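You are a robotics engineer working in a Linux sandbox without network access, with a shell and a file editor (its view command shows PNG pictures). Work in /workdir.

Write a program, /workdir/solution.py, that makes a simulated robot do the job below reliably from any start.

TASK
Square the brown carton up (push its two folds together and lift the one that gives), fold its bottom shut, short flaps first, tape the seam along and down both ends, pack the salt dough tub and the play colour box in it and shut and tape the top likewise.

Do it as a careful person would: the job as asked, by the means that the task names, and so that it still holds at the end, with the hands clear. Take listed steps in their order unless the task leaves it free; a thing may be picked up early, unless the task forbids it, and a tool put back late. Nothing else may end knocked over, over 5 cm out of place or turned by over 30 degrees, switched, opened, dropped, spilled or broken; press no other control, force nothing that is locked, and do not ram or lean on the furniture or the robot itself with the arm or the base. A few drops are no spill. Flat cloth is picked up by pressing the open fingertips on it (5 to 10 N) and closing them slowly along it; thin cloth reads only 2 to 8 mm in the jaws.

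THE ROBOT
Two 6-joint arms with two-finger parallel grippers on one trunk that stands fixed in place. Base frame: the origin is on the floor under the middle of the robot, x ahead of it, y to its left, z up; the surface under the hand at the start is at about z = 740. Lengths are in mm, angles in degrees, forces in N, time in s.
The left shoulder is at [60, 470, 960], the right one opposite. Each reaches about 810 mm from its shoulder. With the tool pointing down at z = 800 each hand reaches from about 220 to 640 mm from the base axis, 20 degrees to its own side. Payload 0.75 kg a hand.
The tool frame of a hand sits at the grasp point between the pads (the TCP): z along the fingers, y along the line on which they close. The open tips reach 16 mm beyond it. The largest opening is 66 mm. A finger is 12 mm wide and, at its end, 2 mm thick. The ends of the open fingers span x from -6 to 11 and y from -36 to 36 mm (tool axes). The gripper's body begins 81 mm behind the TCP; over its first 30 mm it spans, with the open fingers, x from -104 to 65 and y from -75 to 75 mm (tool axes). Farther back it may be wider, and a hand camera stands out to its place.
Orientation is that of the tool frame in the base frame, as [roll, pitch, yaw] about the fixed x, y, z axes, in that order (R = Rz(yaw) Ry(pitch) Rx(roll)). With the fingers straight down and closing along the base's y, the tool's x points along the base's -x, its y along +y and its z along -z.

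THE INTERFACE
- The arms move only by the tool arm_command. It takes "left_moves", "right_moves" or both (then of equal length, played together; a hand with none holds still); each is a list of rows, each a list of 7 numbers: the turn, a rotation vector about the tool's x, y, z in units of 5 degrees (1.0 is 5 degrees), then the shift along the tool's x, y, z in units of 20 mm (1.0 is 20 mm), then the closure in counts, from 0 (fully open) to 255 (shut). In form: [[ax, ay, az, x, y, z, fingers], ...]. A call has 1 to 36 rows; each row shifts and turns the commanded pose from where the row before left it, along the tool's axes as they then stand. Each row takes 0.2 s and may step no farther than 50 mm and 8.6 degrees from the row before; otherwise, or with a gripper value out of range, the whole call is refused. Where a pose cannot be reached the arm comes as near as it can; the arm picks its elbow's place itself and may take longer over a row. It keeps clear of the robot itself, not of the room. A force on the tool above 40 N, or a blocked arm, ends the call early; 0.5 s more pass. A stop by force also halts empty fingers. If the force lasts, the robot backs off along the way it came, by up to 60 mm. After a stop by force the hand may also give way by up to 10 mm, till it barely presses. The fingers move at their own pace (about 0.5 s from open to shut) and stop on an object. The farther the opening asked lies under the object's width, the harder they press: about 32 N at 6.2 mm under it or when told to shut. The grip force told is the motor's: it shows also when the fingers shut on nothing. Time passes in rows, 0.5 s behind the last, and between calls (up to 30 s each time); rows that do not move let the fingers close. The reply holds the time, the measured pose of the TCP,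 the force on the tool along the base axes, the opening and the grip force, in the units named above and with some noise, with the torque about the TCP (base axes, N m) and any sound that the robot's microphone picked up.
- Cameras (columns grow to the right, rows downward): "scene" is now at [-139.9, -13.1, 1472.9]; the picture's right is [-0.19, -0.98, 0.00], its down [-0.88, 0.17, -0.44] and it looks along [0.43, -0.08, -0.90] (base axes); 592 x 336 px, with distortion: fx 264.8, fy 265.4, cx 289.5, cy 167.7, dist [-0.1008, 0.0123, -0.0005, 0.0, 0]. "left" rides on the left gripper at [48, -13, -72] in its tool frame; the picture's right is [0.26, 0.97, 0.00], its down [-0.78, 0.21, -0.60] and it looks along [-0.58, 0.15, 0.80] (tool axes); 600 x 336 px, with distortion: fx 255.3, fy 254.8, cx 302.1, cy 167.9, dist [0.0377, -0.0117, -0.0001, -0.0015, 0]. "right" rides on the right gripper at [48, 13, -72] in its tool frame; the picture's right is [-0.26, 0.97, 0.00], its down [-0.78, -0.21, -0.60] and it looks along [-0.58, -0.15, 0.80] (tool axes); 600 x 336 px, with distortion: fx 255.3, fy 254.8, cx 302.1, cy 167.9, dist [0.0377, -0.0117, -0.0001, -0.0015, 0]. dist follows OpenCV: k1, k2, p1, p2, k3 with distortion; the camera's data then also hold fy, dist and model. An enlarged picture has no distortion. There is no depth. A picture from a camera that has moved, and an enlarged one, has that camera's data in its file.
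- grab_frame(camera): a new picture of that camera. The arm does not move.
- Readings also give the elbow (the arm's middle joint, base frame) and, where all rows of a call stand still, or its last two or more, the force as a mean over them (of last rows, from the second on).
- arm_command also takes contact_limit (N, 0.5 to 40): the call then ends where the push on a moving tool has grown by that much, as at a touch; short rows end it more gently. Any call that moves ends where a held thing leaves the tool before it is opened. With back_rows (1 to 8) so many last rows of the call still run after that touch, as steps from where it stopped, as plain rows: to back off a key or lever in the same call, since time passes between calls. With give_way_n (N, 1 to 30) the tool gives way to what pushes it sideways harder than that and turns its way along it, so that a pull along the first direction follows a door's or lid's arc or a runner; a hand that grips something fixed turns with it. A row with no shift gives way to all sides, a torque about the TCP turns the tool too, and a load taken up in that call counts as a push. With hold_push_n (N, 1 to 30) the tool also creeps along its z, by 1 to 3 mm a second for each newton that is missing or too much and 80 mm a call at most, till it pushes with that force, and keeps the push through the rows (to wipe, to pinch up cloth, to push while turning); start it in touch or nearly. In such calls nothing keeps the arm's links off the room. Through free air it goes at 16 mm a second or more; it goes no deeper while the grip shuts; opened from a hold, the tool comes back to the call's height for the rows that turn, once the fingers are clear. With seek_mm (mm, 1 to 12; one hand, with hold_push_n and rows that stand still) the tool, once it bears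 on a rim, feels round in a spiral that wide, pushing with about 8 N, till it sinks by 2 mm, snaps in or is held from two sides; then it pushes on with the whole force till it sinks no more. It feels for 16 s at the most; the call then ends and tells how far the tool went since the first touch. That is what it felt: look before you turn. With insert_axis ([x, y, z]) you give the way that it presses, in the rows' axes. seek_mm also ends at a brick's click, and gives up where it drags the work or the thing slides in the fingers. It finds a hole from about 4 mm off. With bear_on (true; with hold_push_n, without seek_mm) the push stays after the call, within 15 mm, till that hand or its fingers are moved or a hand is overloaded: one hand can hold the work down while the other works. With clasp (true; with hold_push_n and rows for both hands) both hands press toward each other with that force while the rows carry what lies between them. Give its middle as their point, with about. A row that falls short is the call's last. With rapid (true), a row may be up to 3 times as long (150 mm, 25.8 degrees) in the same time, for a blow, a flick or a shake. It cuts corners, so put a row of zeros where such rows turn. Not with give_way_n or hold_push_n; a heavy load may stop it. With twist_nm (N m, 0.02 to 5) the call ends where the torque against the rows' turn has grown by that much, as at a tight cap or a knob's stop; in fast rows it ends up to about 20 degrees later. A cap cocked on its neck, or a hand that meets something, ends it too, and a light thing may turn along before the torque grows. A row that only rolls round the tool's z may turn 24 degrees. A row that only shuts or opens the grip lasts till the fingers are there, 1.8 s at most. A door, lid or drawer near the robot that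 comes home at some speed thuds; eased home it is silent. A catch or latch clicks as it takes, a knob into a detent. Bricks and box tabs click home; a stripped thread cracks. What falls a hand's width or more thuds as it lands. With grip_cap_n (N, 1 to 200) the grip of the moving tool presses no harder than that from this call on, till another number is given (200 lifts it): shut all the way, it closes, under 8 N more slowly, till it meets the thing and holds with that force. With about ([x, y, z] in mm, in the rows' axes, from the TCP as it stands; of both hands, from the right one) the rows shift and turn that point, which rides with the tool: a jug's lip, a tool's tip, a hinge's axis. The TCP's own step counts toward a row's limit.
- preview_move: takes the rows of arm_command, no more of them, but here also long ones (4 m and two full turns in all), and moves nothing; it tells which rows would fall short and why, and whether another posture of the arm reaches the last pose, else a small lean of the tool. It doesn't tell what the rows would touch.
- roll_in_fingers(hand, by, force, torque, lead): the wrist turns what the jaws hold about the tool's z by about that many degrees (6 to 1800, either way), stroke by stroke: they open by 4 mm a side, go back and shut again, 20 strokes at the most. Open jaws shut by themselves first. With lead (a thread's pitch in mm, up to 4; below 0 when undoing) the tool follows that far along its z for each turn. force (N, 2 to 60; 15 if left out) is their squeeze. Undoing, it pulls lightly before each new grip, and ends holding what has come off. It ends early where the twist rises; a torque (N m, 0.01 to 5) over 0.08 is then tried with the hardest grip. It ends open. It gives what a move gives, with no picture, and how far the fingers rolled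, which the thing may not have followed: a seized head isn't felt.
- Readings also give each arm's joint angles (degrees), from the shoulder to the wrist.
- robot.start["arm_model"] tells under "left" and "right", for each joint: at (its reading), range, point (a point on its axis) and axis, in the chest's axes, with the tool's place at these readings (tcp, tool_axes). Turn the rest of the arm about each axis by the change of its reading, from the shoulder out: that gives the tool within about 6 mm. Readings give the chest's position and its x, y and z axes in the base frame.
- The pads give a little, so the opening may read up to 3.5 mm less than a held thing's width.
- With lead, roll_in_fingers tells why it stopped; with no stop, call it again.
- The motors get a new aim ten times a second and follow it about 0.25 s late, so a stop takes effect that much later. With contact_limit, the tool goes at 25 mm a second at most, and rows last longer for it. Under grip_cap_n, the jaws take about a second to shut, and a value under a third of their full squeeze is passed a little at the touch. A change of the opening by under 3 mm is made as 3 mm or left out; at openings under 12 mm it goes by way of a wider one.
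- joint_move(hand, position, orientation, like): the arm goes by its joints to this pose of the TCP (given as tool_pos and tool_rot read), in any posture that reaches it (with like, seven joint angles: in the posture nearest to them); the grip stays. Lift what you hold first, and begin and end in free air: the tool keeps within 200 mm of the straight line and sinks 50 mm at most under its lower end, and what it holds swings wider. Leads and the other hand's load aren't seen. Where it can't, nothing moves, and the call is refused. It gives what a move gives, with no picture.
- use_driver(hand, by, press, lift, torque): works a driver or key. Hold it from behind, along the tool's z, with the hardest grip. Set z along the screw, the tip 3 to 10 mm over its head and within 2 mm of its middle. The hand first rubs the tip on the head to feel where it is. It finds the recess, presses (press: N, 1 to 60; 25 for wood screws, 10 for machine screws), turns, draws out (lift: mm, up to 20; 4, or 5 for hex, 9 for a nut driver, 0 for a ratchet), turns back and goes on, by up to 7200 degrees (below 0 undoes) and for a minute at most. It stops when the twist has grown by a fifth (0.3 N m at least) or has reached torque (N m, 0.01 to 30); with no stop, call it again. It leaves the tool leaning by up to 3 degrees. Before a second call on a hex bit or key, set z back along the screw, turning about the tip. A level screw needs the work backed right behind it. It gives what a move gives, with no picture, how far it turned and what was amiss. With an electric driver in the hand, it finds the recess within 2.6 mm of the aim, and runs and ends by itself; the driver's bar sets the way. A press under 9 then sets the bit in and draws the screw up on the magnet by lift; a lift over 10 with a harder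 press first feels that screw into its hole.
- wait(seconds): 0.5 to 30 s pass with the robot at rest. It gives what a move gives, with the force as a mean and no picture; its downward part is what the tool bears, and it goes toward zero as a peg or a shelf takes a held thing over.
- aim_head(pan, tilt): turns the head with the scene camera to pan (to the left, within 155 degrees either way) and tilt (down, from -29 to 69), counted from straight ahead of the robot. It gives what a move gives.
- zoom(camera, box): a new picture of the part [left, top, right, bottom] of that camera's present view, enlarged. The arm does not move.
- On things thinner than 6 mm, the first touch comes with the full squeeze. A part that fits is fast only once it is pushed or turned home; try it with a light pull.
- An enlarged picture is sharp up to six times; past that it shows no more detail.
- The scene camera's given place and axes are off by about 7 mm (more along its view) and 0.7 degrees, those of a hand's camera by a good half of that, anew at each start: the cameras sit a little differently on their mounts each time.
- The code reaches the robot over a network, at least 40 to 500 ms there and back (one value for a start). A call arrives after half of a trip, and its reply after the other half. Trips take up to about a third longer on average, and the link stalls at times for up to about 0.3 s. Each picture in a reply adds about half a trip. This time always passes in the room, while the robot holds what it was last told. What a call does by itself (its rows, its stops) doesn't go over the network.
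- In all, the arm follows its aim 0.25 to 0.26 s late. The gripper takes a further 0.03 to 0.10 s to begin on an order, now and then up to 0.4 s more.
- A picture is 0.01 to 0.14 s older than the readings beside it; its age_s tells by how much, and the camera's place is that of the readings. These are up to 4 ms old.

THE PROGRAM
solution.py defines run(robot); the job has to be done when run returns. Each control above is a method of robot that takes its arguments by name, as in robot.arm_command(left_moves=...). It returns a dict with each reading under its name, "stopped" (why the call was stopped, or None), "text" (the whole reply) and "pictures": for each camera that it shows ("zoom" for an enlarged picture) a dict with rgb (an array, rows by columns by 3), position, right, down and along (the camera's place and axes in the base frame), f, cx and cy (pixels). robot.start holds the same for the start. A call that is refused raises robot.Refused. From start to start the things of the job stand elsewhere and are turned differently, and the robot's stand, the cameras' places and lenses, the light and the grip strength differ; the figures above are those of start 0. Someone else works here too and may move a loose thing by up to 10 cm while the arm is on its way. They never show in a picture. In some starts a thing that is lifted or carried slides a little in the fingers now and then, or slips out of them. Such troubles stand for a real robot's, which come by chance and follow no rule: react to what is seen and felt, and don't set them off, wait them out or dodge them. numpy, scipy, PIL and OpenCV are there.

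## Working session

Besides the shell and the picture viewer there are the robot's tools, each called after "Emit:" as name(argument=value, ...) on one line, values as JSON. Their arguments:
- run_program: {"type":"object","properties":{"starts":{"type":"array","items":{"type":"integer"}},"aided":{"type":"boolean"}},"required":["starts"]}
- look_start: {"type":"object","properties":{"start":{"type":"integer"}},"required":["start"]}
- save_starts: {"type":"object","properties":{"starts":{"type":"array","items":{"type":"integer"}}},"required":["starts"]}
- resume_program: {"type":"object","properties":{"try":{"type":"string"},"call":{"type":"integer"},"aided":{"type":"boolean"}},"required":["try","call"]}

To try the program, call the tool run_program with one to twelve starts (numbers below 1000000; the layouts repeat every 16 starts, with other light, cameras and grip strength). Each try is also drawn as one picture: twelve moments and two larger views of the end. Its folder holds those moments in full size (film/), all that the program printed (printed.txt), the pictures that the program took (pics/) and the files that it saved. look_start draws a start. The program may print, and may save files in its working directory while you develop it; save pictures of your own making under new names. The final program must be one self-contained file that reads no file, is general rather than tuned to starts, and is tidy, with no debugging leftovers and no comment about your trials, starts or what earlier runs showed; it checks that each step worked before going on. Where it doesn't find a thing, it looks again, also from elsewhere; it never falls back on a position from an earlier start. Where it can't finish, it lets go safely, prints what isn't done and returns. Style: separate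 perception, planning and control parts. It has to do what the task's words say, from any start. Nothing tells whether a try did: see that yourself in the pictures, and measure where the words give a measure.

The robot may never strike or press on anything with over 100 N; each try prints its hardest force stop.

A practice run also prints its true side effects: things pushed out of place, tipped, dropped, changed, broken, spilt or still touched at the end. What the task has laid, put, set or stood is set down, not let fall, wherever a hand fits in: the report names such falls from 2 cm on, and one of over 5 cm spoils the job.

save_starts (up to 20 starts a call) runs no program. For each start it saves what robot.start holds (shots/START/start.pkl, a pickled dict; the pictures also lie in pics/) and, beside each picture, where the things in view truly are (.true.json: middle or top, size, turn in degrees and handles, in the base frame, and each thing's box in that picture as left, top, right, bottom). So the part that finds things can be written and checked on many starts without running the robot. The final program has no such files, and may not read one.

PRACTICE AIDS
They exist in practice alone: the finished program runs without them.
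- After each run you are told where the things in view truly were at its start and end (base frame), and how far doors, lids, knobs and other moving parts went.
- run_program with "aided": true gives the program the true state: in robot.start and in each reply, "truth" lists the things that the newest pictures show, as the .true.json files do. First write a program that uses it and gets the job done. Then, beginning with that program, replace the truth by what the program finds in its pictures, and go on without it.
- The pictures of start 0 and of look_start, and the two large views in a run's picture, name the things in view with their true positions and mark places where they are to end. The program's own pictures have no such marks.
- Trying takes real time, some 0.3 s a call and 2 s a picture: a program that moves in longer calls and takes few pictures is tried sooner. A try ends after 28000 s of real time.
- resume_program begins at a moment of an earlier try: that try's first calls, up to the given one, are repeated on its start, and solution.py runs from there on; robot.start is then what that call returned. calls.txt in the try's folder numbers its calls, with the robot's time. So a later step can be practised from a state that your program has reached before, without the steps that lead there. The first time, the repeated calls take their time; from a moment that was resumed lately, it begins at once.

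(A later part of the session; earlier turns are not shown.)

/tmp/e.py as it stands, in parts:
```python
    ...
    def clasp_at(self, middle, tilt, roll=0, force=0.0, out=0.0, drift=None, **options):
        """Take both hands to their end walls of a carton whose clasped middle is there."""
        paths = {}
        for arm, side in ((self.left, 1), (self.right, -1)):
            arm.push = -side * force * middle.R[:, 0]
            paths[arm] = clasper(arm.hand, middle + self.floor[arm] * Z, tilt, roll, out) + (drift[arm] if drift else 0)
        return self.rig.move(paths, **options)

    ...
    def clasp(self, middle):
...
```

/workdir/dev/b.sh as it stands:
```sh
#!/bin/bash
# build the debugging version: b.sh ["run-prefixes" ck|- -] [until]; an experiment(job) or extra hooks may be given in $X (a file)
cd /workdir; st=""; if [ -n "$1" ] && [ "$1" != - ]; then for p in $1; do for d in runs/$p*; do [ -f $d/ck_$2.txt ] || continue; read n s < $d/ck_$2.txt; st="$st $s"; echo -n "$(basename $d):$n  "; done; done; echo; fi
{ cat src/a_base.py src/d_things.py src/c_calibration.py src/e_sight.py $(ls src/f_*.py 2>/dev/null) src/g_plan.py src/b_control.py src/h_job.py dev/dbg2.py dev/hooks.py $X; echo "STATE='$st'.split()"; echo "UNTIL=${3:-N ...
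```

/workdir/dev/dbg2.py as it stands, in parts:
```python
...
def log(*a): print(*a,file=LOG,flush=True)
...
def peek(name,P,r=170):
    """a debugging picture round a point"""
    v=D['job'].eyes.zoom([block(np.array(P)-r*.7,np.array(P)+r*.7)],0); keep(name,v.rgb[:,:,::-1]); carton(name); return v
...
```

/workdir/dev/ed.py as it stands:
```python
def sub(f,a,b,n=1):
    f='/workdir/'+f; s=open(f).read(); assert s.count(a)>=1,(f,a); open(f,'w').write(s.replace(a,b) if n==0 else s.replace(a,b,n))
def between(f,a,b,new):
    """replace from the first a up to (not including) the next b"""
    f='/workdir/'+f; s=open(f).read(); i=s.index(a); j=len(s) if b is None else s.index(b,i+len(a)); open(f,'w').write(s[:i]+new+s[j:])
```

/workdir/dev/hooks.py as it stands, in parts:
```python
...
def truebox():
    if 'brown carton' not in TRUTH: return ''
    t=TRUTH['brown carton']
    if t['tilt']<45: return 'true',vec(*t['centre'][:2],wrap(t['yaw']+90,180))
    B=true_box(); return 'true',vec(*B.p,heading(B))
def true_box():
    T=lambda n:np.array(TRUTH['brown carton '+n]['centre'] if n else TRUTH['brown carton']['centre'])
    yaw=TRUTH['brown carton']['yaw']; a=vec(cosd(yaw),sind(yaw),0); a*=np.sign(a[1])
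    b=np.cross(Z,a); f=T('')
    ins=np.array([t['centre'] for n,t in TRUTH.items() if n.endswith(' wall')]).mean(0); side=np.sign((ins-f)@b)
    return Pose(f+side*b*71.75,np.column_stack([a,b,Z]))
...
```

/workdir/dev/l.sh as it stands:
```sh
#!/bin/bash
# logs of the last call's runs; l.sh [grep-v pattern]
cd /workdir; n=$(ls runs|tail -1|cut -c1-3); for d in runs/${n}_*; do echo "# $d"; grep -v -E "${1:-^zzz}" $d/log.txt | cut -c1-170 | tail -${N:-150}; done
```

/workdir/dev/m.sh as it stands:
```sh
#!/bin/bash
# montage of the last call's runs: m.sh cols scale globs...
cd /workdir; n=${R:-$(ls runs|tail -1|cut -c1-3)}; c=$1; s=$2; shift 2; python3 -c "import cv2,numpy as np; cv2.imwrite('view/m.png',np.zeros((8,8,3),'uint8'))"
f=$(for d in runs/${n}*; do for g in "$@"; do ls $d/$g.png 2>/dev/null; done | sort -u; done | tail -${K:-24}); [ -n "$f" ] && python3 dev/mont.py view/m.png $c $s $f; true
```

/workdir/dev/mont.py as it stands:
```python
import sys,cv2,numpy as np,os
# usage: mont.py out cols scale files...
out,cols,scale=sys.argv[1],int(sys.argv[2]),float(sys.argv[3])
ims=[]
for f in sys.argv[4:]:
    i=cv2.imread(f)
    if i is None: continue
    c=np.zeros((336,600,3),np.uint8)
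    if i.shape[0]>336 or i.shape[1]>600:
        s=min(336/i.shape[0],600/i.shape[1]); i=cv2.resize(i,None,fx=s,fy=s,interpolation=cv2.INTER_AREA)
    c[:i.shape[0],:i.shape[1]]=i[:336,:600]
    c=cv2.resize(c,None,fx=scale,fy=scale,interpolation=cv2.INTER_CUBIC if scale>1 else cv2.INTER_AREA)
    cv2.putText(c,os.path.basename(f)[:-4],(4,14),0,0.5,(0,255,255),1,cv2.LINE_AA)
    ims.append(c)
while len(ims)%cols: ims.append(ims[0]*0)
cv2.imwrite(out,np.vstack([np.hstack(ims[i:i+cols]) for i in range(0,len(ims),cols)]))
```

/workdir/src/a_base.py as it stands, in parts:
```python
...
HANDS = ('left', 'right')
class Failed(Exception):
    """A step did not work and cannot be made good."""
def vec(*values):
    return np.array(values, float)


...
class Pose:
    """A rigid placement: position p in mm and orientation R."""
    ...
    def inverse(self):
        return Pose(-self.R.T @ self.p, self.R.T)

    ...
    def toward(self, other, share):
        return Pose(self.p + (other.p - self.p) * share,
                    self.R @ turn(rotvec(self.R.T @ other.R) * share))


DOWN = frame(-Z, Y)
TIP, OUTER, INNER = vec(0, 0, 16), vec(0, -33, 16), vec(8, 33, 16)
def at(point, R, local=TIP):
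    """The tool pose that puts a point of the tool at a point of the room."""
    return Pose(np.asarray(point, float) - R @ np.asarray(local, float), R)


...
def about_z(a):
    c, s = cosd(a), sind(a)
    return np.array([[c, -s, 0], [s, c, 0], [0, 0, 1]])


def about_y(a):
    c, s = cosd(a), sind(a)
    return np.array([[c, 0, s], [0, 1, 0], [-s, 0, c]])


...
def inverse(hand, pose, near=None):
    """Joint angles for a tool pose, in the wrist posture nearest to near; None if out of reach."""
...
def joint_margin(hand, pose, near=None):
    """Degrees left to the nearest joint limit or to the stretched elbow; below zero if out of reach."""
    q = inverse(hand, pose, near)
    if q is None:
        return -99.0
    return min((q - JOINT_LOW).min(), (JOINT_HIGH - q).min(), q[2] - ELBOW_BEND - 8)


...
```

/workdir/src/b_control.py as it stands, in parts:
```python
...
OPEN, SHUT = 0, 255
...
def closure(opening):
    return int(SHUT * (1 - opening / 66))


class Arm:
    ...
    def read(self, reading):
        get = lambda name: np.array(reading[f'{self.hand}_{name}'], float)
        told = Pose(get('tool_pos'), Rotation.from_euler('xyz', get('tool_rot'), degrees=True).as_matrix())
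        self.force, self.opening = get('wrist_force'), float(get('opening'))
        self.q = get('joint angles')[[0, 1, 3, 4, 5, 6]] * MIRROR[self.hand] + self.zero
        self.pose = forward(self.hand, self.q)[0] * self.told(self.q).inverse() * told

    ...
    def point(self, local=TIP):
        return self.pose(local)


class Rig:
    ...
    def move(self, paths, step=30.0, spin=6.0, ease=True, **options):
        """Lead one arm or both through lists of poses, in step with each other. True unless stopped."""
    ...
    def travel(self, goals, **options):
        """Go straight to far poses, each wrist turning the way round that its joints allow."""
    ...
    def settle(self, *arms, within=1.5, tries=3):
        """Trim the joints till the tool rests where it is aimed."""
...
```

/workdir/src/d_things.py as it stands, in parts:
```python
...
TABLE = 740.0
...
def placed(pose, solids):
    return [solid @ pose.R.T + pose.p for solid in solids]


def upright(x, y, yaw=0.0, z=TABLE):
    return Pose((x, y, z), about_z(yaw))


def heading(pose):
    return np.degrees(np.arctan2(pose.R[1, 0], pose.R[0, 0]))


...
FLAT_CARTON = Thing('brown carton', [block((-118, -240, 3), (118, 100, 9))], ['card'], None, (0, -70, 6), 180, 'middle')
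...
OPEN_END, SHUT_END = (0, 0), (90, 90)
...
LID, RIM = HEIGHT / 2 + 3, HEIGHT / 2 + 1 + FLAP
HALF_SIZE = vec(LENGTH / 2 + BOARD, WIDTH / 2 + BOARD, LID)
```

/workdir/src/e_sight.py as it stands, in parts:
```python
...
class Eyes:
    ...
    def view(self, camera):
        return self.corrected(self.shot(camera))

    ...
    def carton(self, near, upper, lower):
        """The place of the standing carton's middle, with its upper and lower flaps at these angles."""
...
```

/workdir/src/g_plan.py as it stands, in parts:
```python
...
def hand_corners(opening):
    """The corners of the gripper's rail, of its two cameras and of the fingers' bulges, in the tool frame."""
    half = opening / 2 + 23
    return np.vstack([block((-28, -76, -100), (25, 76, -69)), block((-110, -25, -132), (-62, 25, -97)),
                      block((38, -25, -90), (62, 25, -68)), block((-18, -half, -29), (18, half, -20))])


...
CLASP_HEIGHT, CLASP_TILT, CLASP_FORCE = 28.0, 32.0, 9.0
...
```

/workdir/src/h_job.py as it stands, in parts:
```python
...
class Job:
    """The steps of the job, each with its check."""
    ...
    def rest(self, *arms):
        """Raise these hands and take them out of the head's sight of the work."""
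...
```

View /workdir/view/m.png

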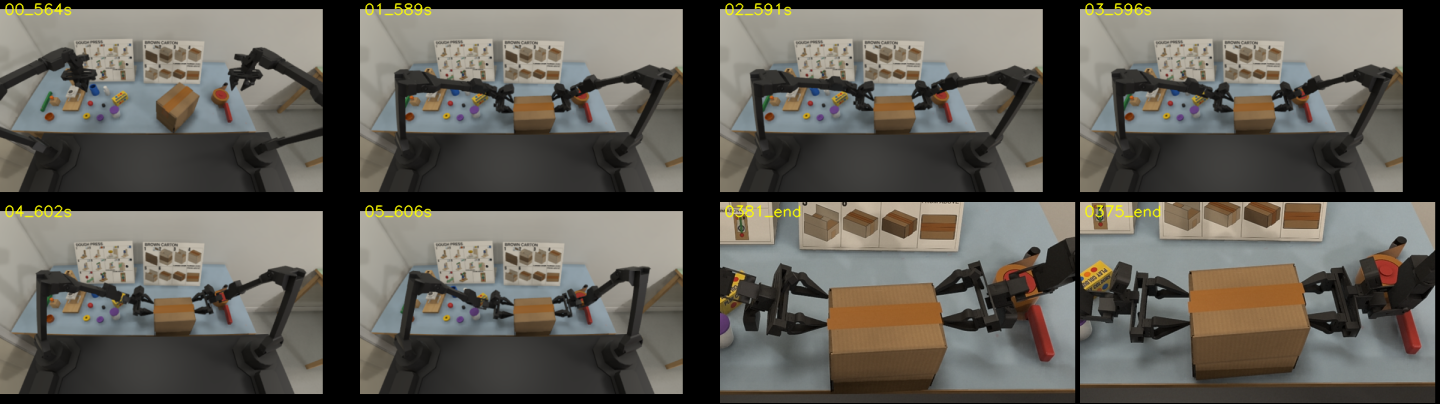

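```bash
cd /workdir; cat > /tmp/x.py <<'E'
def experiment(job):
    rig,R,L=job.rig,job.right,job.left
    job.places.pop(FLAT_CARTON,None)
    job.carton=job.eyes.carton(job.carton,SHUT_END,OPEN_END)
    start=job.carton-CLASP_HEIGHT*Z
    def st(tag):
        job.eyes.view('scene'); B=true_box()
        log(tag,B.p.round(),round(heading(B)),TRUTH['brown carton']['tilt'],*[f"{a.point().round()} F{a.force.round()}" for a in (L,R)]); return B
    job.clasp(start)
    turned=Pose((370,-90,start.p[2]),about_z(90))
    for s in (.25,.5,.75,1): job.clasp_at(start.toward(turned,s),32,0,9,step=10,spin=5)
    B=st('turn'); M=Pose(B.p+vec(-5,-2,0),B.R)
    def go(h,tilt,roll,f,out,up,which,**k):
        paths={}
        for arm,side in((L,1),(R,-1)):
            Rr=M.R@about_y(side*tilt)@about_z(90+side*(90+roll))@DOWN
            y=np.sign(Rr[2,1])*which*(66*(1-arm.closure/255)/2+(2 if which>0 else 0))
            arm.push=-side*f*M.R[:,0]; paths[arm]=at(M(side*(103.5+out),0,h+up),Rr,vec(2.5,y,16))
        rig.move(paths,**k)
    def test(name,h,tilts,roll,which,cl):
        L.closure=R.closure=cl
        go(h,tilts[0],roll,0,30,0,which); go(h,tilts[0],roll,0,8,0,which)
        for f in (3,7): go(h,tilts[0],roll,f,0,0,which,step=3)
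        for t in tilts:
            go(h,t,roll,12,0,0,which,step=8,spin=5); go(h,t,roll,12,0,16,which,step=6); st(f'{name} t{t}'); go(h,t,roll,12,0,-2,which,step=6)
        go(h,t,roll,3,0,0,which); go(h,t,roll,0,30,0,which,step=8)
    job.clasp_at(turned,32,0,0,out=30)
    test('B open r0',10,(72,76,80,84),0,0,OPEN)
    go(10,60,0,0,30,20,0); go(10,60,45,0,30,20,0)
    test('A upper r90',20,(45,60,70,80),90,1,closure(40))
    test('C shut r90',20,(45,60,70,80),90,1,SHUT)
    L.closure=R.closure=OPEN; go(20,45,90,0,60,0,-1)
    test('D pad r90',20,(45,),90,-1,OPEN)
    peek('end',turned.p,200)
E
X=/tmp/x.py dev/b.sh 100 8
```

```text
100_start0:316  
```

Emit:
resume_program(try="100_start0", call=316, aided=true)

```text
start 0: the program ran to its end; ended at 696 s after 94 calls; force stops 0; side effects: none; picture: runs/104_start0/film.png
truly, at the start (base frame, mm): brown carton middle [472.0, -96.0, 742.0], turned -92.0 degrees; salt dough tub middle [300.0, 72.0, 771.0], turned 142.0 degrees; brown carton inside top [430.0, -95.0, 813.0], turned -92.0 degrees; play colour box middle [466.0, 128.0, 765.0], turned -179.0 degrees; brown carton back bottom flap middle [384.0, -233.0, 751.0], turned to 0.0 degrees (shut 90.0, open 0.0); brown carton front bottom flap middle [388.0, -93.0, 742.0], turned to 0.0 degrees (shut 90.0, open 0.0); brown carton left bottom flap middle [393.0, -63.0, 748.0], turned to 0.0 degrees (shut 90.0, open 0.0); brown carton back wall middle [468.0, -236.0, 751.0], turned to 178.0 degrees (shut 90.0, open 0.0); brown carton left wall middle [473.0, -66.0, 748.0], turned to 2.0 degrees (shut 90.0, open 0.0); noodle die middle [328.0, 350.0, 747.0], turned 90.0 degrees; pin cap middle [423.0, 350.0, 749.0], turned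 90.0 degrees; brown carton back top flap middle [551.0, -238.0, 751.0], turned to 0.0 degrees (shut 90.0, open 0.0); brown carton left top flap middle [552.0, -68.0, 748.0], turned to 0.0 degrees (shut 90.0, open 0.0); brown carton front top flap middle [555.0, -98.0, 742.0], turned to 0.0 degrees (shut 90.0, open 0.0); press piston middle [528.0, 345.0, 777.0], turned 90.0 degrees; red tape gun middle [436.0, -430.0, 769.0], turned 5.0 degrees
truly, at the end (base frame, mm): brown carton middle [273.0, -94.0, 859.0], turned -83.0 degrees; salt dough tub middle [353.0, 254.0, 771.0], turned 163.0 degrees; brown carton inside top [344.0, -85.0, 901.0], turned -83.0 degrees; play colour box middle [467.0, 242.0, 765.0], turned 136.0 degrees; brown carton left wall middle [333.0, 13.0, 859.0], turned to 87.5 degrees (shut 90.0, open 0.0); brown carton left bottom flap middle [336.0, -23.0, 903.0], turned to 89.7 degrees (shut 90.0, open 0.0); brown carton right bottom flap middle [354.0, -154.0, 903.0], turned to 90.0 degrees (shut 90.0, open 0.0); brown carton right wall middle [357.0, -189.0, 859.0], turned to 87.5 degrees (shut 90.0, open 0.0); brown carton back bottom flap middle [381.0, -87.0, 907.0], turned to 89.6 degrees (shut 90.0, open 0.0); brown carton front bottom flap middle [309.0, -90.0, 907.0], turned to 89.9 degrees (shut 90.0, open 0.0); brown carton left top flap middle [333.0, 13.0, 779.0], turned to 0.0 degrees (shut 90.0, open 0.0); brown carton right top flap middle [357.0, -189.0, 779.0], turned to -0.0 degrees (shut 90.0, open 0.0); brown carton back wall middle [416.0, -82.0, 859.0], turned to 92.5 degrees (shut 90.0, open 0.0); brown carton front top flap middle [273.0, -94.0, 775.0], turned to -0.7 degrees (shut 90.0, open 0.0); red tape gun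 middle [439.0, -436.0, 769.0], turned -4.0 degrees; noodle die middle [328.0, 350.0, 747.0], turned 90.0 degrees
truly, parts that move: brown carton back bottom flap turns from 90 (shut) to 0 (open) degrees: 0 at the start, 0 to 90.4 on the way, 89.6 at the end; brown carton front bottom flap turns from 90 (shut) to 0 (open) degrees: 0 at the start, 0 to 90.3 on the way, 89.9 at the end; brown carton left bottom flap turns from 90 (shut) to 0 (open) degrees: 0 at the start, 0 to 90 on the way, 89.7 at the end; brown carton back wall turns from 90 (shut) to 0 (open) degrees: 178 at the start, 92.4 to 178 on the way, 92.5 at the end; brown carton left wall turns from 90 (shut) to 0 (open) degrees: 2 at the start, 2 to 87.6 on the way, 87.5 at the end; brown carton back top flap turns from 90 (shut) to 0 (open) degrees: 0 at the start, 0 to 0 on the way, 0 at the end; brown carton left top flap turns from 90 (shut) to 0 (open) degrees: 0 at the start, 0 to 0 on the way, 0 at the end; brown carton front top flap turns from 90 (shut) to 0 (open) degrees: 0 at the start, -1.3 to 1 on the way, -0.7 at the end
```

```bash
cd /workdir; dev/l.sh 'heard: rip'
```

```text
# runs/104_start0
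   317 fit carton [ 342.8 -116.6  137.1    5.3] ('true', array([ 348.8, -114.4,  859. ,  136. ]))
   T  ([299.0, -166.0, 859.0], -44.0, 90) bbf=90 btf=1 fbf=90 ftf=1 lbf=90 lw=88 rbf=90
turn [341. -87. 859.] 94 90 [363.  14. 826.] F[-6. 10.  1.] [ 368. -196.  830.] F[ 9. -2. -4.]
B open r0 t72 [341. -85. 859.] 97 90 [326.  15. 881.] F[ 2.  9. -7.] [ 347. -194.  886.] F[  5. -11.  -8.]
B open r0 t76 [340. -85. 878.] 97 91 [327.  15. 879.] F[ 5.  4. -9.] [ 345. -193.  886.] F[ 6. -9. -7.]
B open r0 t80 [339. -86. 878.] 96 91 [326.  16. 879.] F[ 5.  4. -9.] [ 344. -192.  886.] F[ 7. -8. -7.]
B open r0 t84 [339. -85. 879.] 97 91 [326.  15. 879.] F[ 4.  4. -9.] [ 344. -192.  887.] F[ 6. -7. -7.]
A upper r90 t45 [339. -85. 874.] 97 90 [326.  29. 873.] F[ 0.  9. -7.] [ 347. -207.  879.] F[ -1. -10.  -6.]
A upper r90 t60 [340. -86. 874.] 96 90 [329.  27. 870.] F[ 4.  5. -7.] [ 345. -203.  875.] F[-0. -8. -6.]
A upper r90 t70 [338. -85. 873.] 97 90 [326.  22. 866.] F[ 4.  4. -8.] [ 345. -200.  873.] F[ 5. -8. -6.]
A upper r90 t80 [342. -86. 877.] 96 90 [329.  19. 866.] F[ 6.  4. -9.] [ 346. -196.  873.] F[ 8. -7. -7.]
C shut r90 t45 [343. -84. 873.] 97 90 [328.  16. 887.] F[-0. 10. -7.] [ 346. -193.  892.] F[-0. -9. -6.]
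C shut r90 t60 [343. -85. 859.] 97 90 [330.  15. 887.] F[ 2. 10. -4.] [ 346. -193.  891.] F[ -2. -10.  -7.]
C shut r90 t70 [343. -85. 860.] 97 90 [326.  15. 882.] F[ 2.  5. -6.] [ 344. -193.  890.] F[ 2. -9. -6.]
C shut r90 t80 [343. -84. 877.] 97 90 [327.  16. 884.] F[ 5.  4. -8.] [ 346. -191.  890.] F[ 6. -8. -6.]
D pad r90 t45 [344. -85. 872.] 97 90 [328.  -9. 910.] F[ 0.  9. -6.] [ 343. -168.  917.] F[ 1. -9. -7.]
   T end ([273.0, -94.0, 859.0], -83.0, 90) bbf=90 btf=1 fbf=90 ftf=-1 lbf=90 lw=88 rbf=90
DONE 695.2
```

```bash
cd /workdir
cat > /tmp/e.py <<'E'
exec(open('/workdir/dev/ed.py').read())
P='src/g_plan.py'; J='src/h_job.py'
between(P,"def clasper(",None,'''CLASP_HEIGHT, CLASP_OPENING, CLASP_TILT, CLASP_ROLL, CLASP_FORCE = 15.0, 40.0, 45.0, 82.0, 12.0


def clasper(hand, middle, tilt, roll, out=0.0):
    """A half open hand with its upper fingertip on its end wall: tilted from the vertical, and rolled about the long axis."""
    side = 1 if hand == 'left' else -1
    R, level = (about_y(side * angle) @ about_z(90 + side * (90 + roll)) @ DOWN for angle in (tilt, 90))
    upper = np.sign(level[2, 1]) * (CLASP_OPENING / 2 + 2)
    return middle * at(vec(side * (HALF_SIZE[0] + out), 0, 0) + upper * level[:, 1], R, TIP + vec(2.5, upper, 0))


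def between(corners, counts):
    return [one.toward(other, share) for one, other, count in zip(corners, corners[1:], counts)
            for share in np.arange(1, count + 1) / count]


def shifting_route(start, goal):
    """Clasped poses, tilts and rolls that bring the carton to the taping station, and turn it only there."""
    corners = [start, start + 6 * Z, Pose(goal.p, start.R) + 6 * Z, goal + 6 * Z, goal]
    return [(middle, CLASP_TILT, CLASP_ROLL) for middle in between(corners, (1, 4, 4, 1))]


def flipping_route(start, goal):
    """Clasped poses, tilts and rolls that lift the carton, turn it over about its long axis and set it down at a goal."""
    high = Pose(((start.p[0] + goal.p[0]) / 2, -20, TABLE + 195), goal.R)
    turned, above = Pose(start.p + vec(0, 15, 50), goal.R), goal + 80 * Z
    tilts, over = np.linspace(CLASP_TILT, 90, 5), CLASP_ROLL + 180
    route = [(middle, CLASP_TILT, CLASP_ROLL) for middle in between([start, start + 20 * Z, turned], (1, 4))]
    route += [(middle, tilt, CLASP_ROLL) for middle, tilt in zip(between([turned, high], [4]), tilts[1:])]
    route += [(high, 90, roll) for roll in np.linspace(CLASP_ROLL, over, 7)[1:]]
    route += [(middle, tilt, over) for middle, tilt in zip(between([high, above], [4]), tilts[-2::-1])]
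    return route + [(goal + rise * Z, CLASP_TILT, over) for rise in (45, 15, 5, -3)]
''')
between(J,"    def clasp_at(","    # ---- packing",'''    def clasp_at(self, middle, tilt=CLASP_TILT, roll=CLASP_ROLL, force=0.0, out=0.0, drift=None, **options):
        """Take both hands to their end walls of a carton whose clasped middle is there."""
        paths = {}
        for arm, side in ((self.left, 1), (self.right, -1)):
            arm.push = -side * force * middle.R[:, 0]
            paths[arm] = clasper(arm.hand, middle + self.floor[arm] * Z, tilt, roll, out) + (drift[arm] if drift else 0)
        return self.rig.move(paths, **options)

    def spread(self, middle):
        """How much farther apart than they are aimed the clasping hands stand."""
        left, right = (arm.point() - arm.aim(TIP) for arm in (self.left, self.right))
        return (left - right) @ middle.R[:, 0]

    def carry(self, middle, route):
        """Clasp the carton and take it along a route, making up for how the arms trail. False if it got away."""
        arms = self.left, self.right
        self.left.closure = self.right.closure = closure(CLASP_OPENING)
        self.rig.travel({arm: clasper(arm.hand, middle + 130 * Z, CLASP_TILT, CLASP_ROLL, 45) for arm in arms})
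        self.clasp_at(middle + 20 * Z, out=25)
        self.clasp_at(middle, out=15)
        self.rig.settle(*arms)
        for share in (0.2, 0.6, 1):
            self.clasp_at(middle, force=share * CLASP_FORCE, step=4)
        drift, tilt, roll = {arm: np.zeros(3) for arm in arms}, CLASP_TILT, CLASP_ROLL
        held = abs(self.spread(middle)) < 14
        for middle, tilt, roll in route if held else ():
            moved = self.clasp_at(middle, tilt, roll, CLASP_FORCE, drift=drift, step=10, spin=5, ease=False)
            held = moved and self.spread(middle) > -16
            if not held:
                break
            apart = middle.R[:, 0] * self.spread(middle) / 2
            for arm, side in zip(arms, (1, -1)):
                drift[arm] = 0.4 * drift[arm] - 0.6 * (arm.point() - arm.aim(TIP) - side * apart)
        self.clasp_at(middle, tilt, roll, CLASP_FORCE / 3, drift=drift)
        self.clasp_at(middle + 5 * Z, tilt, roll, out=18, drift=drift, step=5)
        self.clasp_at(middle + (TABLE + 210 - middle.p[2]) * Z, CLASP_TILT, roll, out=45)
        self.rest(*arms)
        return held

    def flip(self):
        """Turn the carton over between both hands, and stand it at the packing station."""
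        self.carton = self.eyes.carton(self.carton, SHUT_END, OPEN_END)
        start, goal = self.carton - CLASP_HEIGHT * Z, self.stations.packing + LID * Z
        if not self.carry(start, flipping_route(start, goal + CLASP_HEIGHT * Z)):
            raise Failed('lost')
        self.carton = self.eyes.carton(goal, OPEN_END, SHUT_END)

    def shift(self):
        """Bring the packed carton back to the taping station."""
        self.carton = self.eyes.carton(self.carton, OPEN_END, SHUT_END)
        start, goal = self.carton + CLASP_HEIGHT * Z, self.stations.taping + LID * Z
        if not self.carry(start, shifting_route(start, goal + CLASP_HEIGHT * Z)):
            raise Failed('lost')
        self.carton = self.eyes.carton(goal, OPEN_END, SHUT_END)

''')
E
python3 /tmp/e.py; cat > /tmp/fl.py <<'E'
exec(open('/workdir/dev/offline.py').read())
for xs,xp in ((350,345),(328,332),(368,375)):
  for name,route in (('flip',flipping_route(upright(xs,-115,135,859-15),upright(xp,30,90,791+15))),('shift',shifting_route(upright(xp,30,90,791+15),upright(xs,-115,135,791+15)))):
    Q={h:np.array([inverse(h,clasper(h,m,t,r)) for m,t,r in route]) for h in HANDS}
    print(name,xs,*[f"{h} margin {min(joint_margin(h,clasper(h,m,t,r)) for m,t,r in route):.0f} jump {abs(np.diff(Q[h],axis=0)).max():.0f} low {min(placed(clasper(h,m,t,r),[hand_corners(40)])[0][:12*2,2].min() for m,t,r in route):.0f}" for h in HANDS])
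E
python3 /tmp/fl.py; cat > dev/x_pack.py <<'E'
_pack0=Job.pack
def _pack1(self,thing):
    self.places.pop(FLAT_CARTON,None); FRAME[0]=self.carton
    _pack0(self,thing); peek('packed',self.carton.p+40*Z,150)
    B=true_box(); t=TRUTH.get(thing.name); log('   in carton',t and (B.inverse()(t['centre']),t['yaw'],t['tilt'])); FRAME[0]=None
Job.pack=_pack1
_tape0=Job.tape
def _tape1(self):
    _tape0(self); peek('taped',self.carton.p+20*Z,130)
Job.tape=_tape1
def brief():
    b=truebox(); return (str(b[1].round().astype(int)) if b else '')+' '+' '.join(''.join(w[0] for w in n.split()[2:])+'=%.0f'%t['now'] for n,t in sorted(TRUTH.items()) if 'now' in t and 'carton' in n and abs(t['now'])>2.5 and abs(t['now']-90)>3)+' t%d'%TRUTH['brown carton']['tilt']
E
(cat dev/x_pack.py; echo "TRACE.update({'clasp_at','pack','set_down'})") > /tmp/x.py; X=/tmp/x.py dev/b.sh 100 8 12
```

```text
flip 350 left margin 6 jump 115 low 813 right margin 13 jump 30 low 813
shift 350 left margin 4 jump 247 low 817 right margin 24 jump 16 low 817
flip 328 left margin 3 jump 114 low 813 right margin 14 jump 30 low 813
shift 328 left margin 6 jump 266 low 817 right margin 27 jump 15 low 817
flip 368 left margin 10 jump 109 low 813 right margin 12 jump 30 low 813
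shift 368 left margin 2 jump 232 low 817 right margin 21 jump 17 low 817
100_start0:316  
```

Emit:
resume_program(try="100_start0", call=316, aided=true)

```text
start 0: the program ran to its end; ended at 595 s after 18 calls; force stops 0; side effects: none; picture: runs/105_start0/film.png
truly, at the start (base frame, mm): brown carton middle [472.0, -96.0, 742.0], turned -92.0 degrees; salt dough tub middle [300.0, 72.0, 771.0], turned 142.0 degrees; brown carton inside top [430.0, -95.0, 813.0], turned -92.0 degrees; play colour box middle [466.0, 128.0, 765.0], turned -179.0 degrees; brown carton back bottom flap middle [384.0, -233.0, 751.0], turned to 0.0 degrees (shut 90.0, open 0.0); brown carton front bottom flap middle [388.0, -93.0, 742.0], turned to 0.0 degrees (shut 90.0, open 0.0); brown carton left bottom flap middle [393.0, -63.0, 748.0], turned to 0.0 degrees (shut 90.0, open 0.0); brown carton back wall middle [468.0, -236.0, 751.0], turned to 178.0 degrees (shut 90.0, open 0.0); brown carton left wall middle [473.0, -66.0, 748.0], turned to 2.0 degrees (shut 90.0, open 0.0); noodle die middle [328.0, 350.0, 747.0], turned 90.0 degrees; pin cap middle [423.0, 350.0, 749.0], turned 90.0 degrees; brown carton back top flap middle [551.0, -238.0, 751.0], turned to 0.0 degrees (shut 90.0, open 0.0); brown carton left top flap middle [552.0, -68.0, 748.0], turned to 0.0 degrees (shut 90.0, open 0.0); brown carton front top flap middle [555.0, -98.0, 742.0], turned to 0.0 degrees (shut 90.0, open 0.0); press piston middle [528.0, 345.0, 777.0], turned 90.0 degrees; red tape gun middle [436.0, -430.0, 769.0], turned 5.0 degrees
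truly, at the end (base frame, mm): brown carton middle [291.0, -134.0, 859.0], turned -66.0 degrees; salt dough tub middle [353.0, 254.0, 771.0], turned 163.0 degrees; brown carton inside top [356.0, -104.0, 901.0], turned -66.0 degrees; play colour box middle [467.0, 242.0, 765.0], turned 136.0 degrees; brown carton right wall middle [400.0, -200.0, 859.0], turned to 87.6 degrees (shut 90.0, open 0.0); brown carton right bottom flap middle [386.0, -167.0, 903.0], turned to 90.1 degrees (shut 90.0, open 0.0); noodle die middle [328.0, 350.0, 747.0], turned 90.0 degrees; red tape gun middle [439.0, -436.0, 769.0], turned -4.0 degrees; pin cap middle [423.0, 350.0, 749.0], turned 90.0 degrees; star die middle [338.0, 440.0, 747.0], turned 90.0 degrees; lever knob middle [433.0, 440.0, 757.0], turned 90.0 degrees; brown carton front bottom flap middle [323.0, -119.0, 907.0], turned to 90.2 degrees (shut 90.0, open 0.0); brown carton right top flap middle [399.0, -200.0, 779.0], turned to -0.0 degrees (shut 90.0, open 0.0); press piston middle [528.0, 345.0, 777.0], turned 90.0 degrees; press barrel middle [538.0, 435.0, 775.0], turned 90.0 degrees; brown carton back bottom flap middle [391.0, -95.0, 907.0], turned to 90.2 degrees (shut 90.0, open 0.0)
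truly, parts that move: brown carton back bottom flap turns from 90 (shut) to 0 (open) degrees: 0 at the start, 0 to 90.4 on the way, 90.2 at the end; brown carton front bottom flap turns from 90 (shut) to 0 (open) degrees: 0 at the start, 0 to 90.3 on the way, 90.2 at the end; brown carton left bottom flap turns from 90 (shut) to 0 (open) degrees: 0 at the start, 0 to 90 on the way, 89.9 at the end; brown carton back wall turns from 90 (shut) to 0 (open) degrees: 178 at the start, 92.4 to 178 on the way, 92.4 at the end; brown carton left wall turns from 90 (shut) to 0 (open) degrees: 2 at the start, 2 to 87.6 on the way, 87.6 at the end; brown carton back top flap turns from 90 (shut) to 0 (open) degrees: 0 at the start, 0 to 0 on the way, 0 at the end; brown carton left top flap turns from 90 (shut) to 0 (open) degrees: 0 at the start, 0 to 0 on the way, 0 at the end; brown carton front top flap turns from 90 (shut) to 0 (open) degrees: 0 at the start, 0 to 1.6 on the way, 1.3 at the end
```

```bash
cd /workdir; dev/l.sh 'heard: rip|^   T'; dev/m.sh 3 0.7 '*taped' '*carton' '*packed' '*crash'
```

```text
# runs/105_start0
   317 fit carton [ 342.8 -116.6  137.1    5.3] ('true', array([ 348.8, -114.4,  859. ,  136. ]))
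   ! 319 clasp_at:1657 left hand out of reach, approached as far as the arm can: row 5 (row 5: joint 6 at its end (1 is at the shoulder); short by 7.0 mm
319 :1657 L[237 -16 877] e[0 0 0] F[-2 4 3] R[450 -213 875] e[1 0 4] F[2 0 3] [349 -114 859 136] t90
   ! 320 clasp_at:1657 left hand out of reach, approached as far as the arm can: row 1 (row 1: joint 6 at its end (1 is at the shoulder); short by 11.0 m
320 :1657 L[243 -18 868] e[0 0 0] F[-2 6 4] R[443 -208 860] e[1 -2 9] F[2 0 2] [349 -114 859 136] t90
   ! 322 clasp_at:1657 left hand out of reach, approached as far as the arm can: row 6 (row 6: joint 6 at its end (1 is at the shoulder); short by 4.0 mm
322 :1657 L[260 -31 860] e[0 0 0] F[-5 9 6] R[434 -196 852] e[3 0 1] F[15 1 -2] [349 -115 859 136] t90
   ! 323 clasp_at:1657 left hand out of reach, approached as far as the arm can: row 2 (row 2: joint 6 at its end (1 is at the shoulder); short by 6.0 mm
323 :1657 L[259 -32 859] e[0 0 0] F[-8 14 7] R[433 -196 852] e[2 -1 1] F[6 -5 -2] [348 -116 859 136] t90
   ! 324 clasp_at:1657 left hand out of reach, approached as far as the arm can: row 2 (row 2: joint 6 at its end (1 is at the shoulder); short by 5.0 mm
324 :1657 L[260 -32 859] e[0 0 0] F[-10 13 12] R[433 -197 852] e[2 -1 1] F[12 -7 -1] [348 -116 859 136] t90
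325 :1657 L[263 -31 869] e[5 3 -4] F[-4 -1 -6] R[434 -197 869] e[3 -2 -2] F[8 -9 -4] [351 -116 871 135] t90
326 :1657 L[270 -20 881] e[-3 -3 -3] F[-4 -2 -4] R[414 -210 879] e[1 -2 -1] F[17 -5 -3] [342 -116 882 127] t90
   ! 327 clasp_at:1657 left hand out of reach, approached as far as the arm can: row 3 (row 3: the arm can't take that pose from this posture; short by 6
327 :1657 L[282 -9 885] e[0 0 0] F[-3 -1 -4] R[399 -216 884] e[8 0 -4] F[15 -7 -3] [341 -112 886 120] t89
328 :1657 L[297 -3 900] e[0 -5 10] F[3 -6 -4] R[401 -218 884] e[10 -3 -3] F[1 -3 -3] [349 -109 893 116] t88
329 :1657 L[291 14 907] e[0 -5 11] F[4 -6 -4] R[410 -228 894] e[11 4 1] F[-3 0 -4] [357 -105 859 114] t90
330 :1657 L[279 41 966] e[-1 -1 7] F[1 -2 -5] R[423 -253 956] e[13 5 -2] F[0 1 -5] [357 -105 859 114] t90
CRASH Failed('lost') [('flip', 1695)]
```

View /workdir/view/m.png

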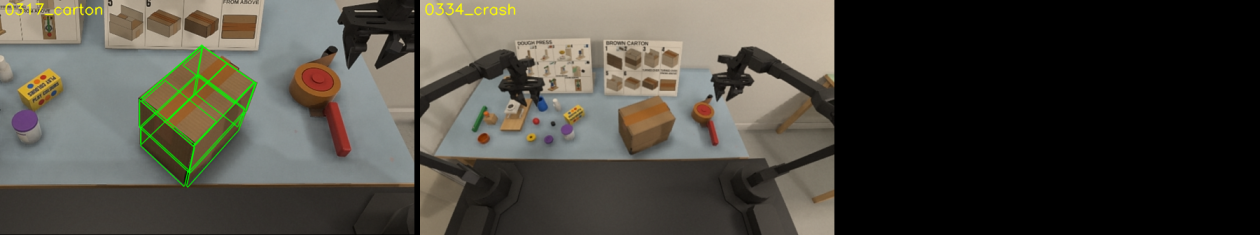

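```bash
cd /workdir; sed -i 's/= 15.0, 40.0, 45.0, 82.0, 12.0/= 15.0, 40.0, 34.0, 82.0, 12.0/' src/g_plan.py; python3 /tmp/fl.py; cat >> /tmp/fl.py <<'E'
for m,t,r in flipping_route(upright(350,-115,135,859-15),upright(345,30,90,791+15))[:9]: print(inverse('left',clasper('left',m,t,r)).round(),end=' ')
print()
for m,t,r in shifting_route(upright(345,30,90,791+15),upright(350,-115,135,791+15)): print(inverse('left',clasper('left',m,t,r)).round(),end=' ')
E
python3 /tmp/fl.py | tail -2; X=/tmp/x.py dev/b.sh 100 8 12
```

```text
flip 350 left margin -2 jump 37 low 820 right margin -5 jump 353 low 820
shift 350 left margin 30 jump 51 low 842 right margin 29 jump 14 low 842
flip 328 left margin -3 jump 38 low 820 right margin -4 jump 353 low 820
shift 328 left margin 25 jump 52 low 842 right margin 33 jump 13 low 842
flip 368 left margin -2 jump 36 low 820 right margin -5 jump 354 low 820
shift 368 left margin 35 jump 49 low 842 right margin 26 jump 15 low 842
[ -74.   24.   98.   31.   31. -134.] [ -67.   20.  103.   15.   25. -105.] [-61.  18. 104.  -9.  25. -68.] [-54.  19. 100. -27.  32. -38.] [-48.  23.  94. -34.  42. -19.] [-43.  19. 106. -64.  37.  13.] [-38.  18. 115. -93.  44.  43.] [ -33.   22.  121. -109.   59.   62.] [ -30.   28.  124. -117.   76.   73.] 
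[-35.  18. 120. -56.  34.  19.] [-39.  21. 115. -54.  33.  13.] [-43.  25. 109. -51.  32.   5.] [-46.  28. 102. -46.  32.  -2.] [-50.  32.  95. -42.  33. -10.] [-55.  29. 102. -37.  22. -27.] [-61.  27. 105. -14.  15. -63.] [ -68.   27.  105.   23.   16. -114.] [ -74.   29.  100.   40.   25. -143.] [ -74.   30.  101.   41.   24. -145.] 100_start0:316  
```

Emit:
resume_program(try="100_start0", call=316, aided=true)

```text
start 0: the program ran to its end; ended at 600 s after 22 calls; force stops 0; side effects: none; picture: runs/106_start0/film.png
truly, at the start (base frame, mm): brown carton middle [472.0, -96.0, 742.0], turned -92.0 degrees; salt dough tub middle [300.0, 72.0, 771.0], turned 142.0 degrees; brown carton inside top [430.0, -95.0, 813.0], turned -92.0 degrees; play colour box middle [466.0, 128.0, 765.0], turned -179.0 degrees; brown carton back bottom flap middle [384.0, -233.0, 751.0], turned to 0.0 degrees (shut 90.0, open 0.0); brown carton front bottom flap middle [388.0, -93.0, 742.0], turned to 0.0 degrees (shut 90.0, open 0.0); brown carton left bottom flap middle [393.0, -63.0, 748.0], turned to 0.0 degrees (shut 90.0, open 0.0); brown carton back wall middle [468.0, -236.0, 751.0], turned to 178.0 degrees (shut 90.0, open 0.0); brown carton left wall middle [473.0, -66.0, 748.0], turned to 2.0 degrees (shut 90.0, open 0.0); noodle die middle [328.0, 350.0, 747.0], turned 90.0 degrees; pin cap middle [423.0, 350.0, 749.0], turned 90.0 degrees; brown carton back top flap middle [551.0, -238.0, 751.0], turned to 0.0 degrees (shut 90.0, open 0.0); brown carton left top flap middle [552.0, -68.0, 748.0], turned to 0.0 degrees (shut 90.0, open 0.0); brown carton front top flap middle [555.0, -98.0, 742.0], turned to 0.0 degrees (shut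 90.0, open 0.0); press piston middle [528.0, 345.0, 777.0], turned 90.0 degrees; red tape gun middle [436.0, -430.0, 769.0], turned 5.0 degrees
truly, at the end (base frame, mm): brown carton middle [267.0, -38.0, 859.0], turned -90.0 degrees; salt dough tub middle [353.0, 254.0, 771.0], turned 163.0 degrees; brown carton inside top [339.0, -38.0, 901.0], turned -90.0 degrees; play colour box middle [467.0, 242.0, 765.0], turned 136.0 degrees; noodle die middle [328.0, 350.0, 747.0], turned 90.0 degrees; pin cap middle [423.0, 350.0, 749.0], turned 90.0 degrees; star die middle [338.0, 440.0, 747.0], turned 90.0 degrees; red tape gun middle [439.0, -436.0, 769.0], turned -4.0 degrees; lever knob middle [433.0, 440.0, 757.0], turned 90.0 degrees; brown carton right wall middle [338.0, -143.0, 859.0], turned to 87.6 degrees (shut 90.0, open 0.0); press piston middle [528.0, 345.0, 777.0], turned 90.0 degrees; brown carton right bottom flap middle [340.0, -107.0, 903.0], turned to 89.9 degrees (shut 90.0, open 0.0); brown carton left wall middle [340.0, 61.0, 859.0], turned to 87.6 degrees (shut 90.0, open 0.0); press barrel middle [538.0, 435.0, 775.0], turned 90.0 degrees; brown carton left bottom flap middle [338.0, 25.0, 903.0], turned to 89.9 degrees (shut 90.0, open 0.0); brown carton right top flap middle [338.0, -143.0, 779.0], turned to -0.0 degrees (shut 90.0, open 0.0)
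truly, parts that move: brown carton back bottom flap turns from 90 (shut) to 0 (open) degrees: 0 at the start, 0 to 90.4 on the way, 90.2 at the end; brown carton front bottom flap turns from 90 (shut) to 0 (open) degrees: 0 at the start, 0 to 90.3 on the way, 90.2 at the end; brown carton left bottom flap turns from 90 (shut) to 0 (open) degrees: 0 at the start, 0 to 90 on the way, 89.9 at the end; brown carton back wall turns from 90 (shut) to 0 (open) degrees: 178 at the start, 92.4 to 178 on the way, 92.4 at the end; brown carton left wall turns from 90 (shut) to 0 (open) degrees: 2 at the start, 2 to 87.6 on the way, 87.6 at the end; brown carton back top flap turns from 90 (shut) to 0 (open) degrees: 0 at the start, 0 to 0 on the way, 0 at the end; brown carton left top flap turns from 90 (shut) to 0 (open) degrees: 0 at the start, 0 to 0 on the way, 0 at the end; brown carton front top flap turns from 90 (shut) to 0 (open) degrees: 0 at the start, 0 to 1.4 on the way, 1.4 at the end
```

```bash
cd /workdir; dev/l.sh 'heard: rip|^   T'; dev/m.sh 3 0.7 '*taped' '*carton' '*packed' '*crash'
```

```text
# runs/106_start0
   317 fit carton [ 342.8 -116.6  137.1    5.3] ('true', array([ 348.8, -114.4,  859. ,  136. ]))
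319 :1657 L[236 -17 877] e[-1 -1 0] F[0 -2 4] R[452 -215 878] e[0 -1 4] F[2 0 3] [349 -114 859 136] t90
320 :1657 L[244 -23 861] e[-1 -1 5] F[-2 7 3] R[444 -209 858] e[-1 -1 4] F[2 1 3] [349 -114 859 136] t90
322 :1657 L[254 -32 856] e[-2 1 0] F[-6 13 3] R[436 -198 856] e[2 0 1] F[16 2 -4] [348 -115 859 136] t90
323 :1657 L[255 -33 856] e[-1 -1 0] F[-8 14 5] R[436 -198 856] e[2 0 1] F[17 -1 -3] [348 -115 859 136] t90
324 :1657 L[255 -33 856] e[0 -1 0] F[-10 12 3] R[435 -198 856] e[2 0 2] F[7 -8 -3] [348 -115 859 136] t90
325 :1657 L[259 -29 869] e[3 3 -7] F[-7 7 -8] R[436 -196 874] e[3 1 0] F[8 -8 -4] [351 -113 874 135] t90
326 :1657 L[274 -11 883] e[1 3 -5] F[-2 -2 -3] R[413 -211 880] e[-1 0 -2] F[15 -5 -3] [346 -110 884 123] t90
327 :1657 L[297 5 890] e[2 4 -6] F[1 0 -4] R[391 -219 888] e[-2 0 -2] F[12 -4 -3] [347 -105 891 111] t90
328 :1657 L[322 14 900] e[4 3 -4] F[-7 16 0] R[369 -224 897] e[-2 1 -1] F[10 -8 -2] [349 -102 901 99] t90
329 :1657 L[337 17 904] e[-5 0 -7] F[-9 16 0] R[349 -226 906] e[2 -2 0] F[10 -7 -1] [346 -100 907 92] t90
330 :1657 L[341 36 909] e[-6 0 -10] F[7 3 -2] R[346 -201 910] e[1 -2 -1] F[3 -8 3] [347 -78 915 90] t89
331 :1657 L[348 54 919] e[-2 1 -9] F[0 10 4] R[345 -175 916] e[-1 -1 -2] F[1 -9 4] [351 -58 925 88] t89
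332 :1657 L[332 58 931] e[-17 -10 -6] F[1 -2 4] R[334 -138 928] e[-12 11 0] F[-2 -2 4] [339 -38 859 90] t90
333 :1657 L[342 67 928] e[-8 -2 -9] F[2 0 2] R[339 -142 928] e[-7 7 0] F[-1 1 4] [339 -38 859 90] t90
334 :1657 L[346 88 934] e[-3 2 -7] F[5 -5 -4] R[347 -167 932] e[1 0 -1] F[6 3 -5] [339 -38 859 90] t90
335 :1657 L[347 127 960] e[1 1 -2] F[-2 2 -5] R[347 -206 962] e[0 1 1] F[0 -1 -6] [339 -38 859 90] t90
CRASH Failed('lost') [('flip', 1695)]
```

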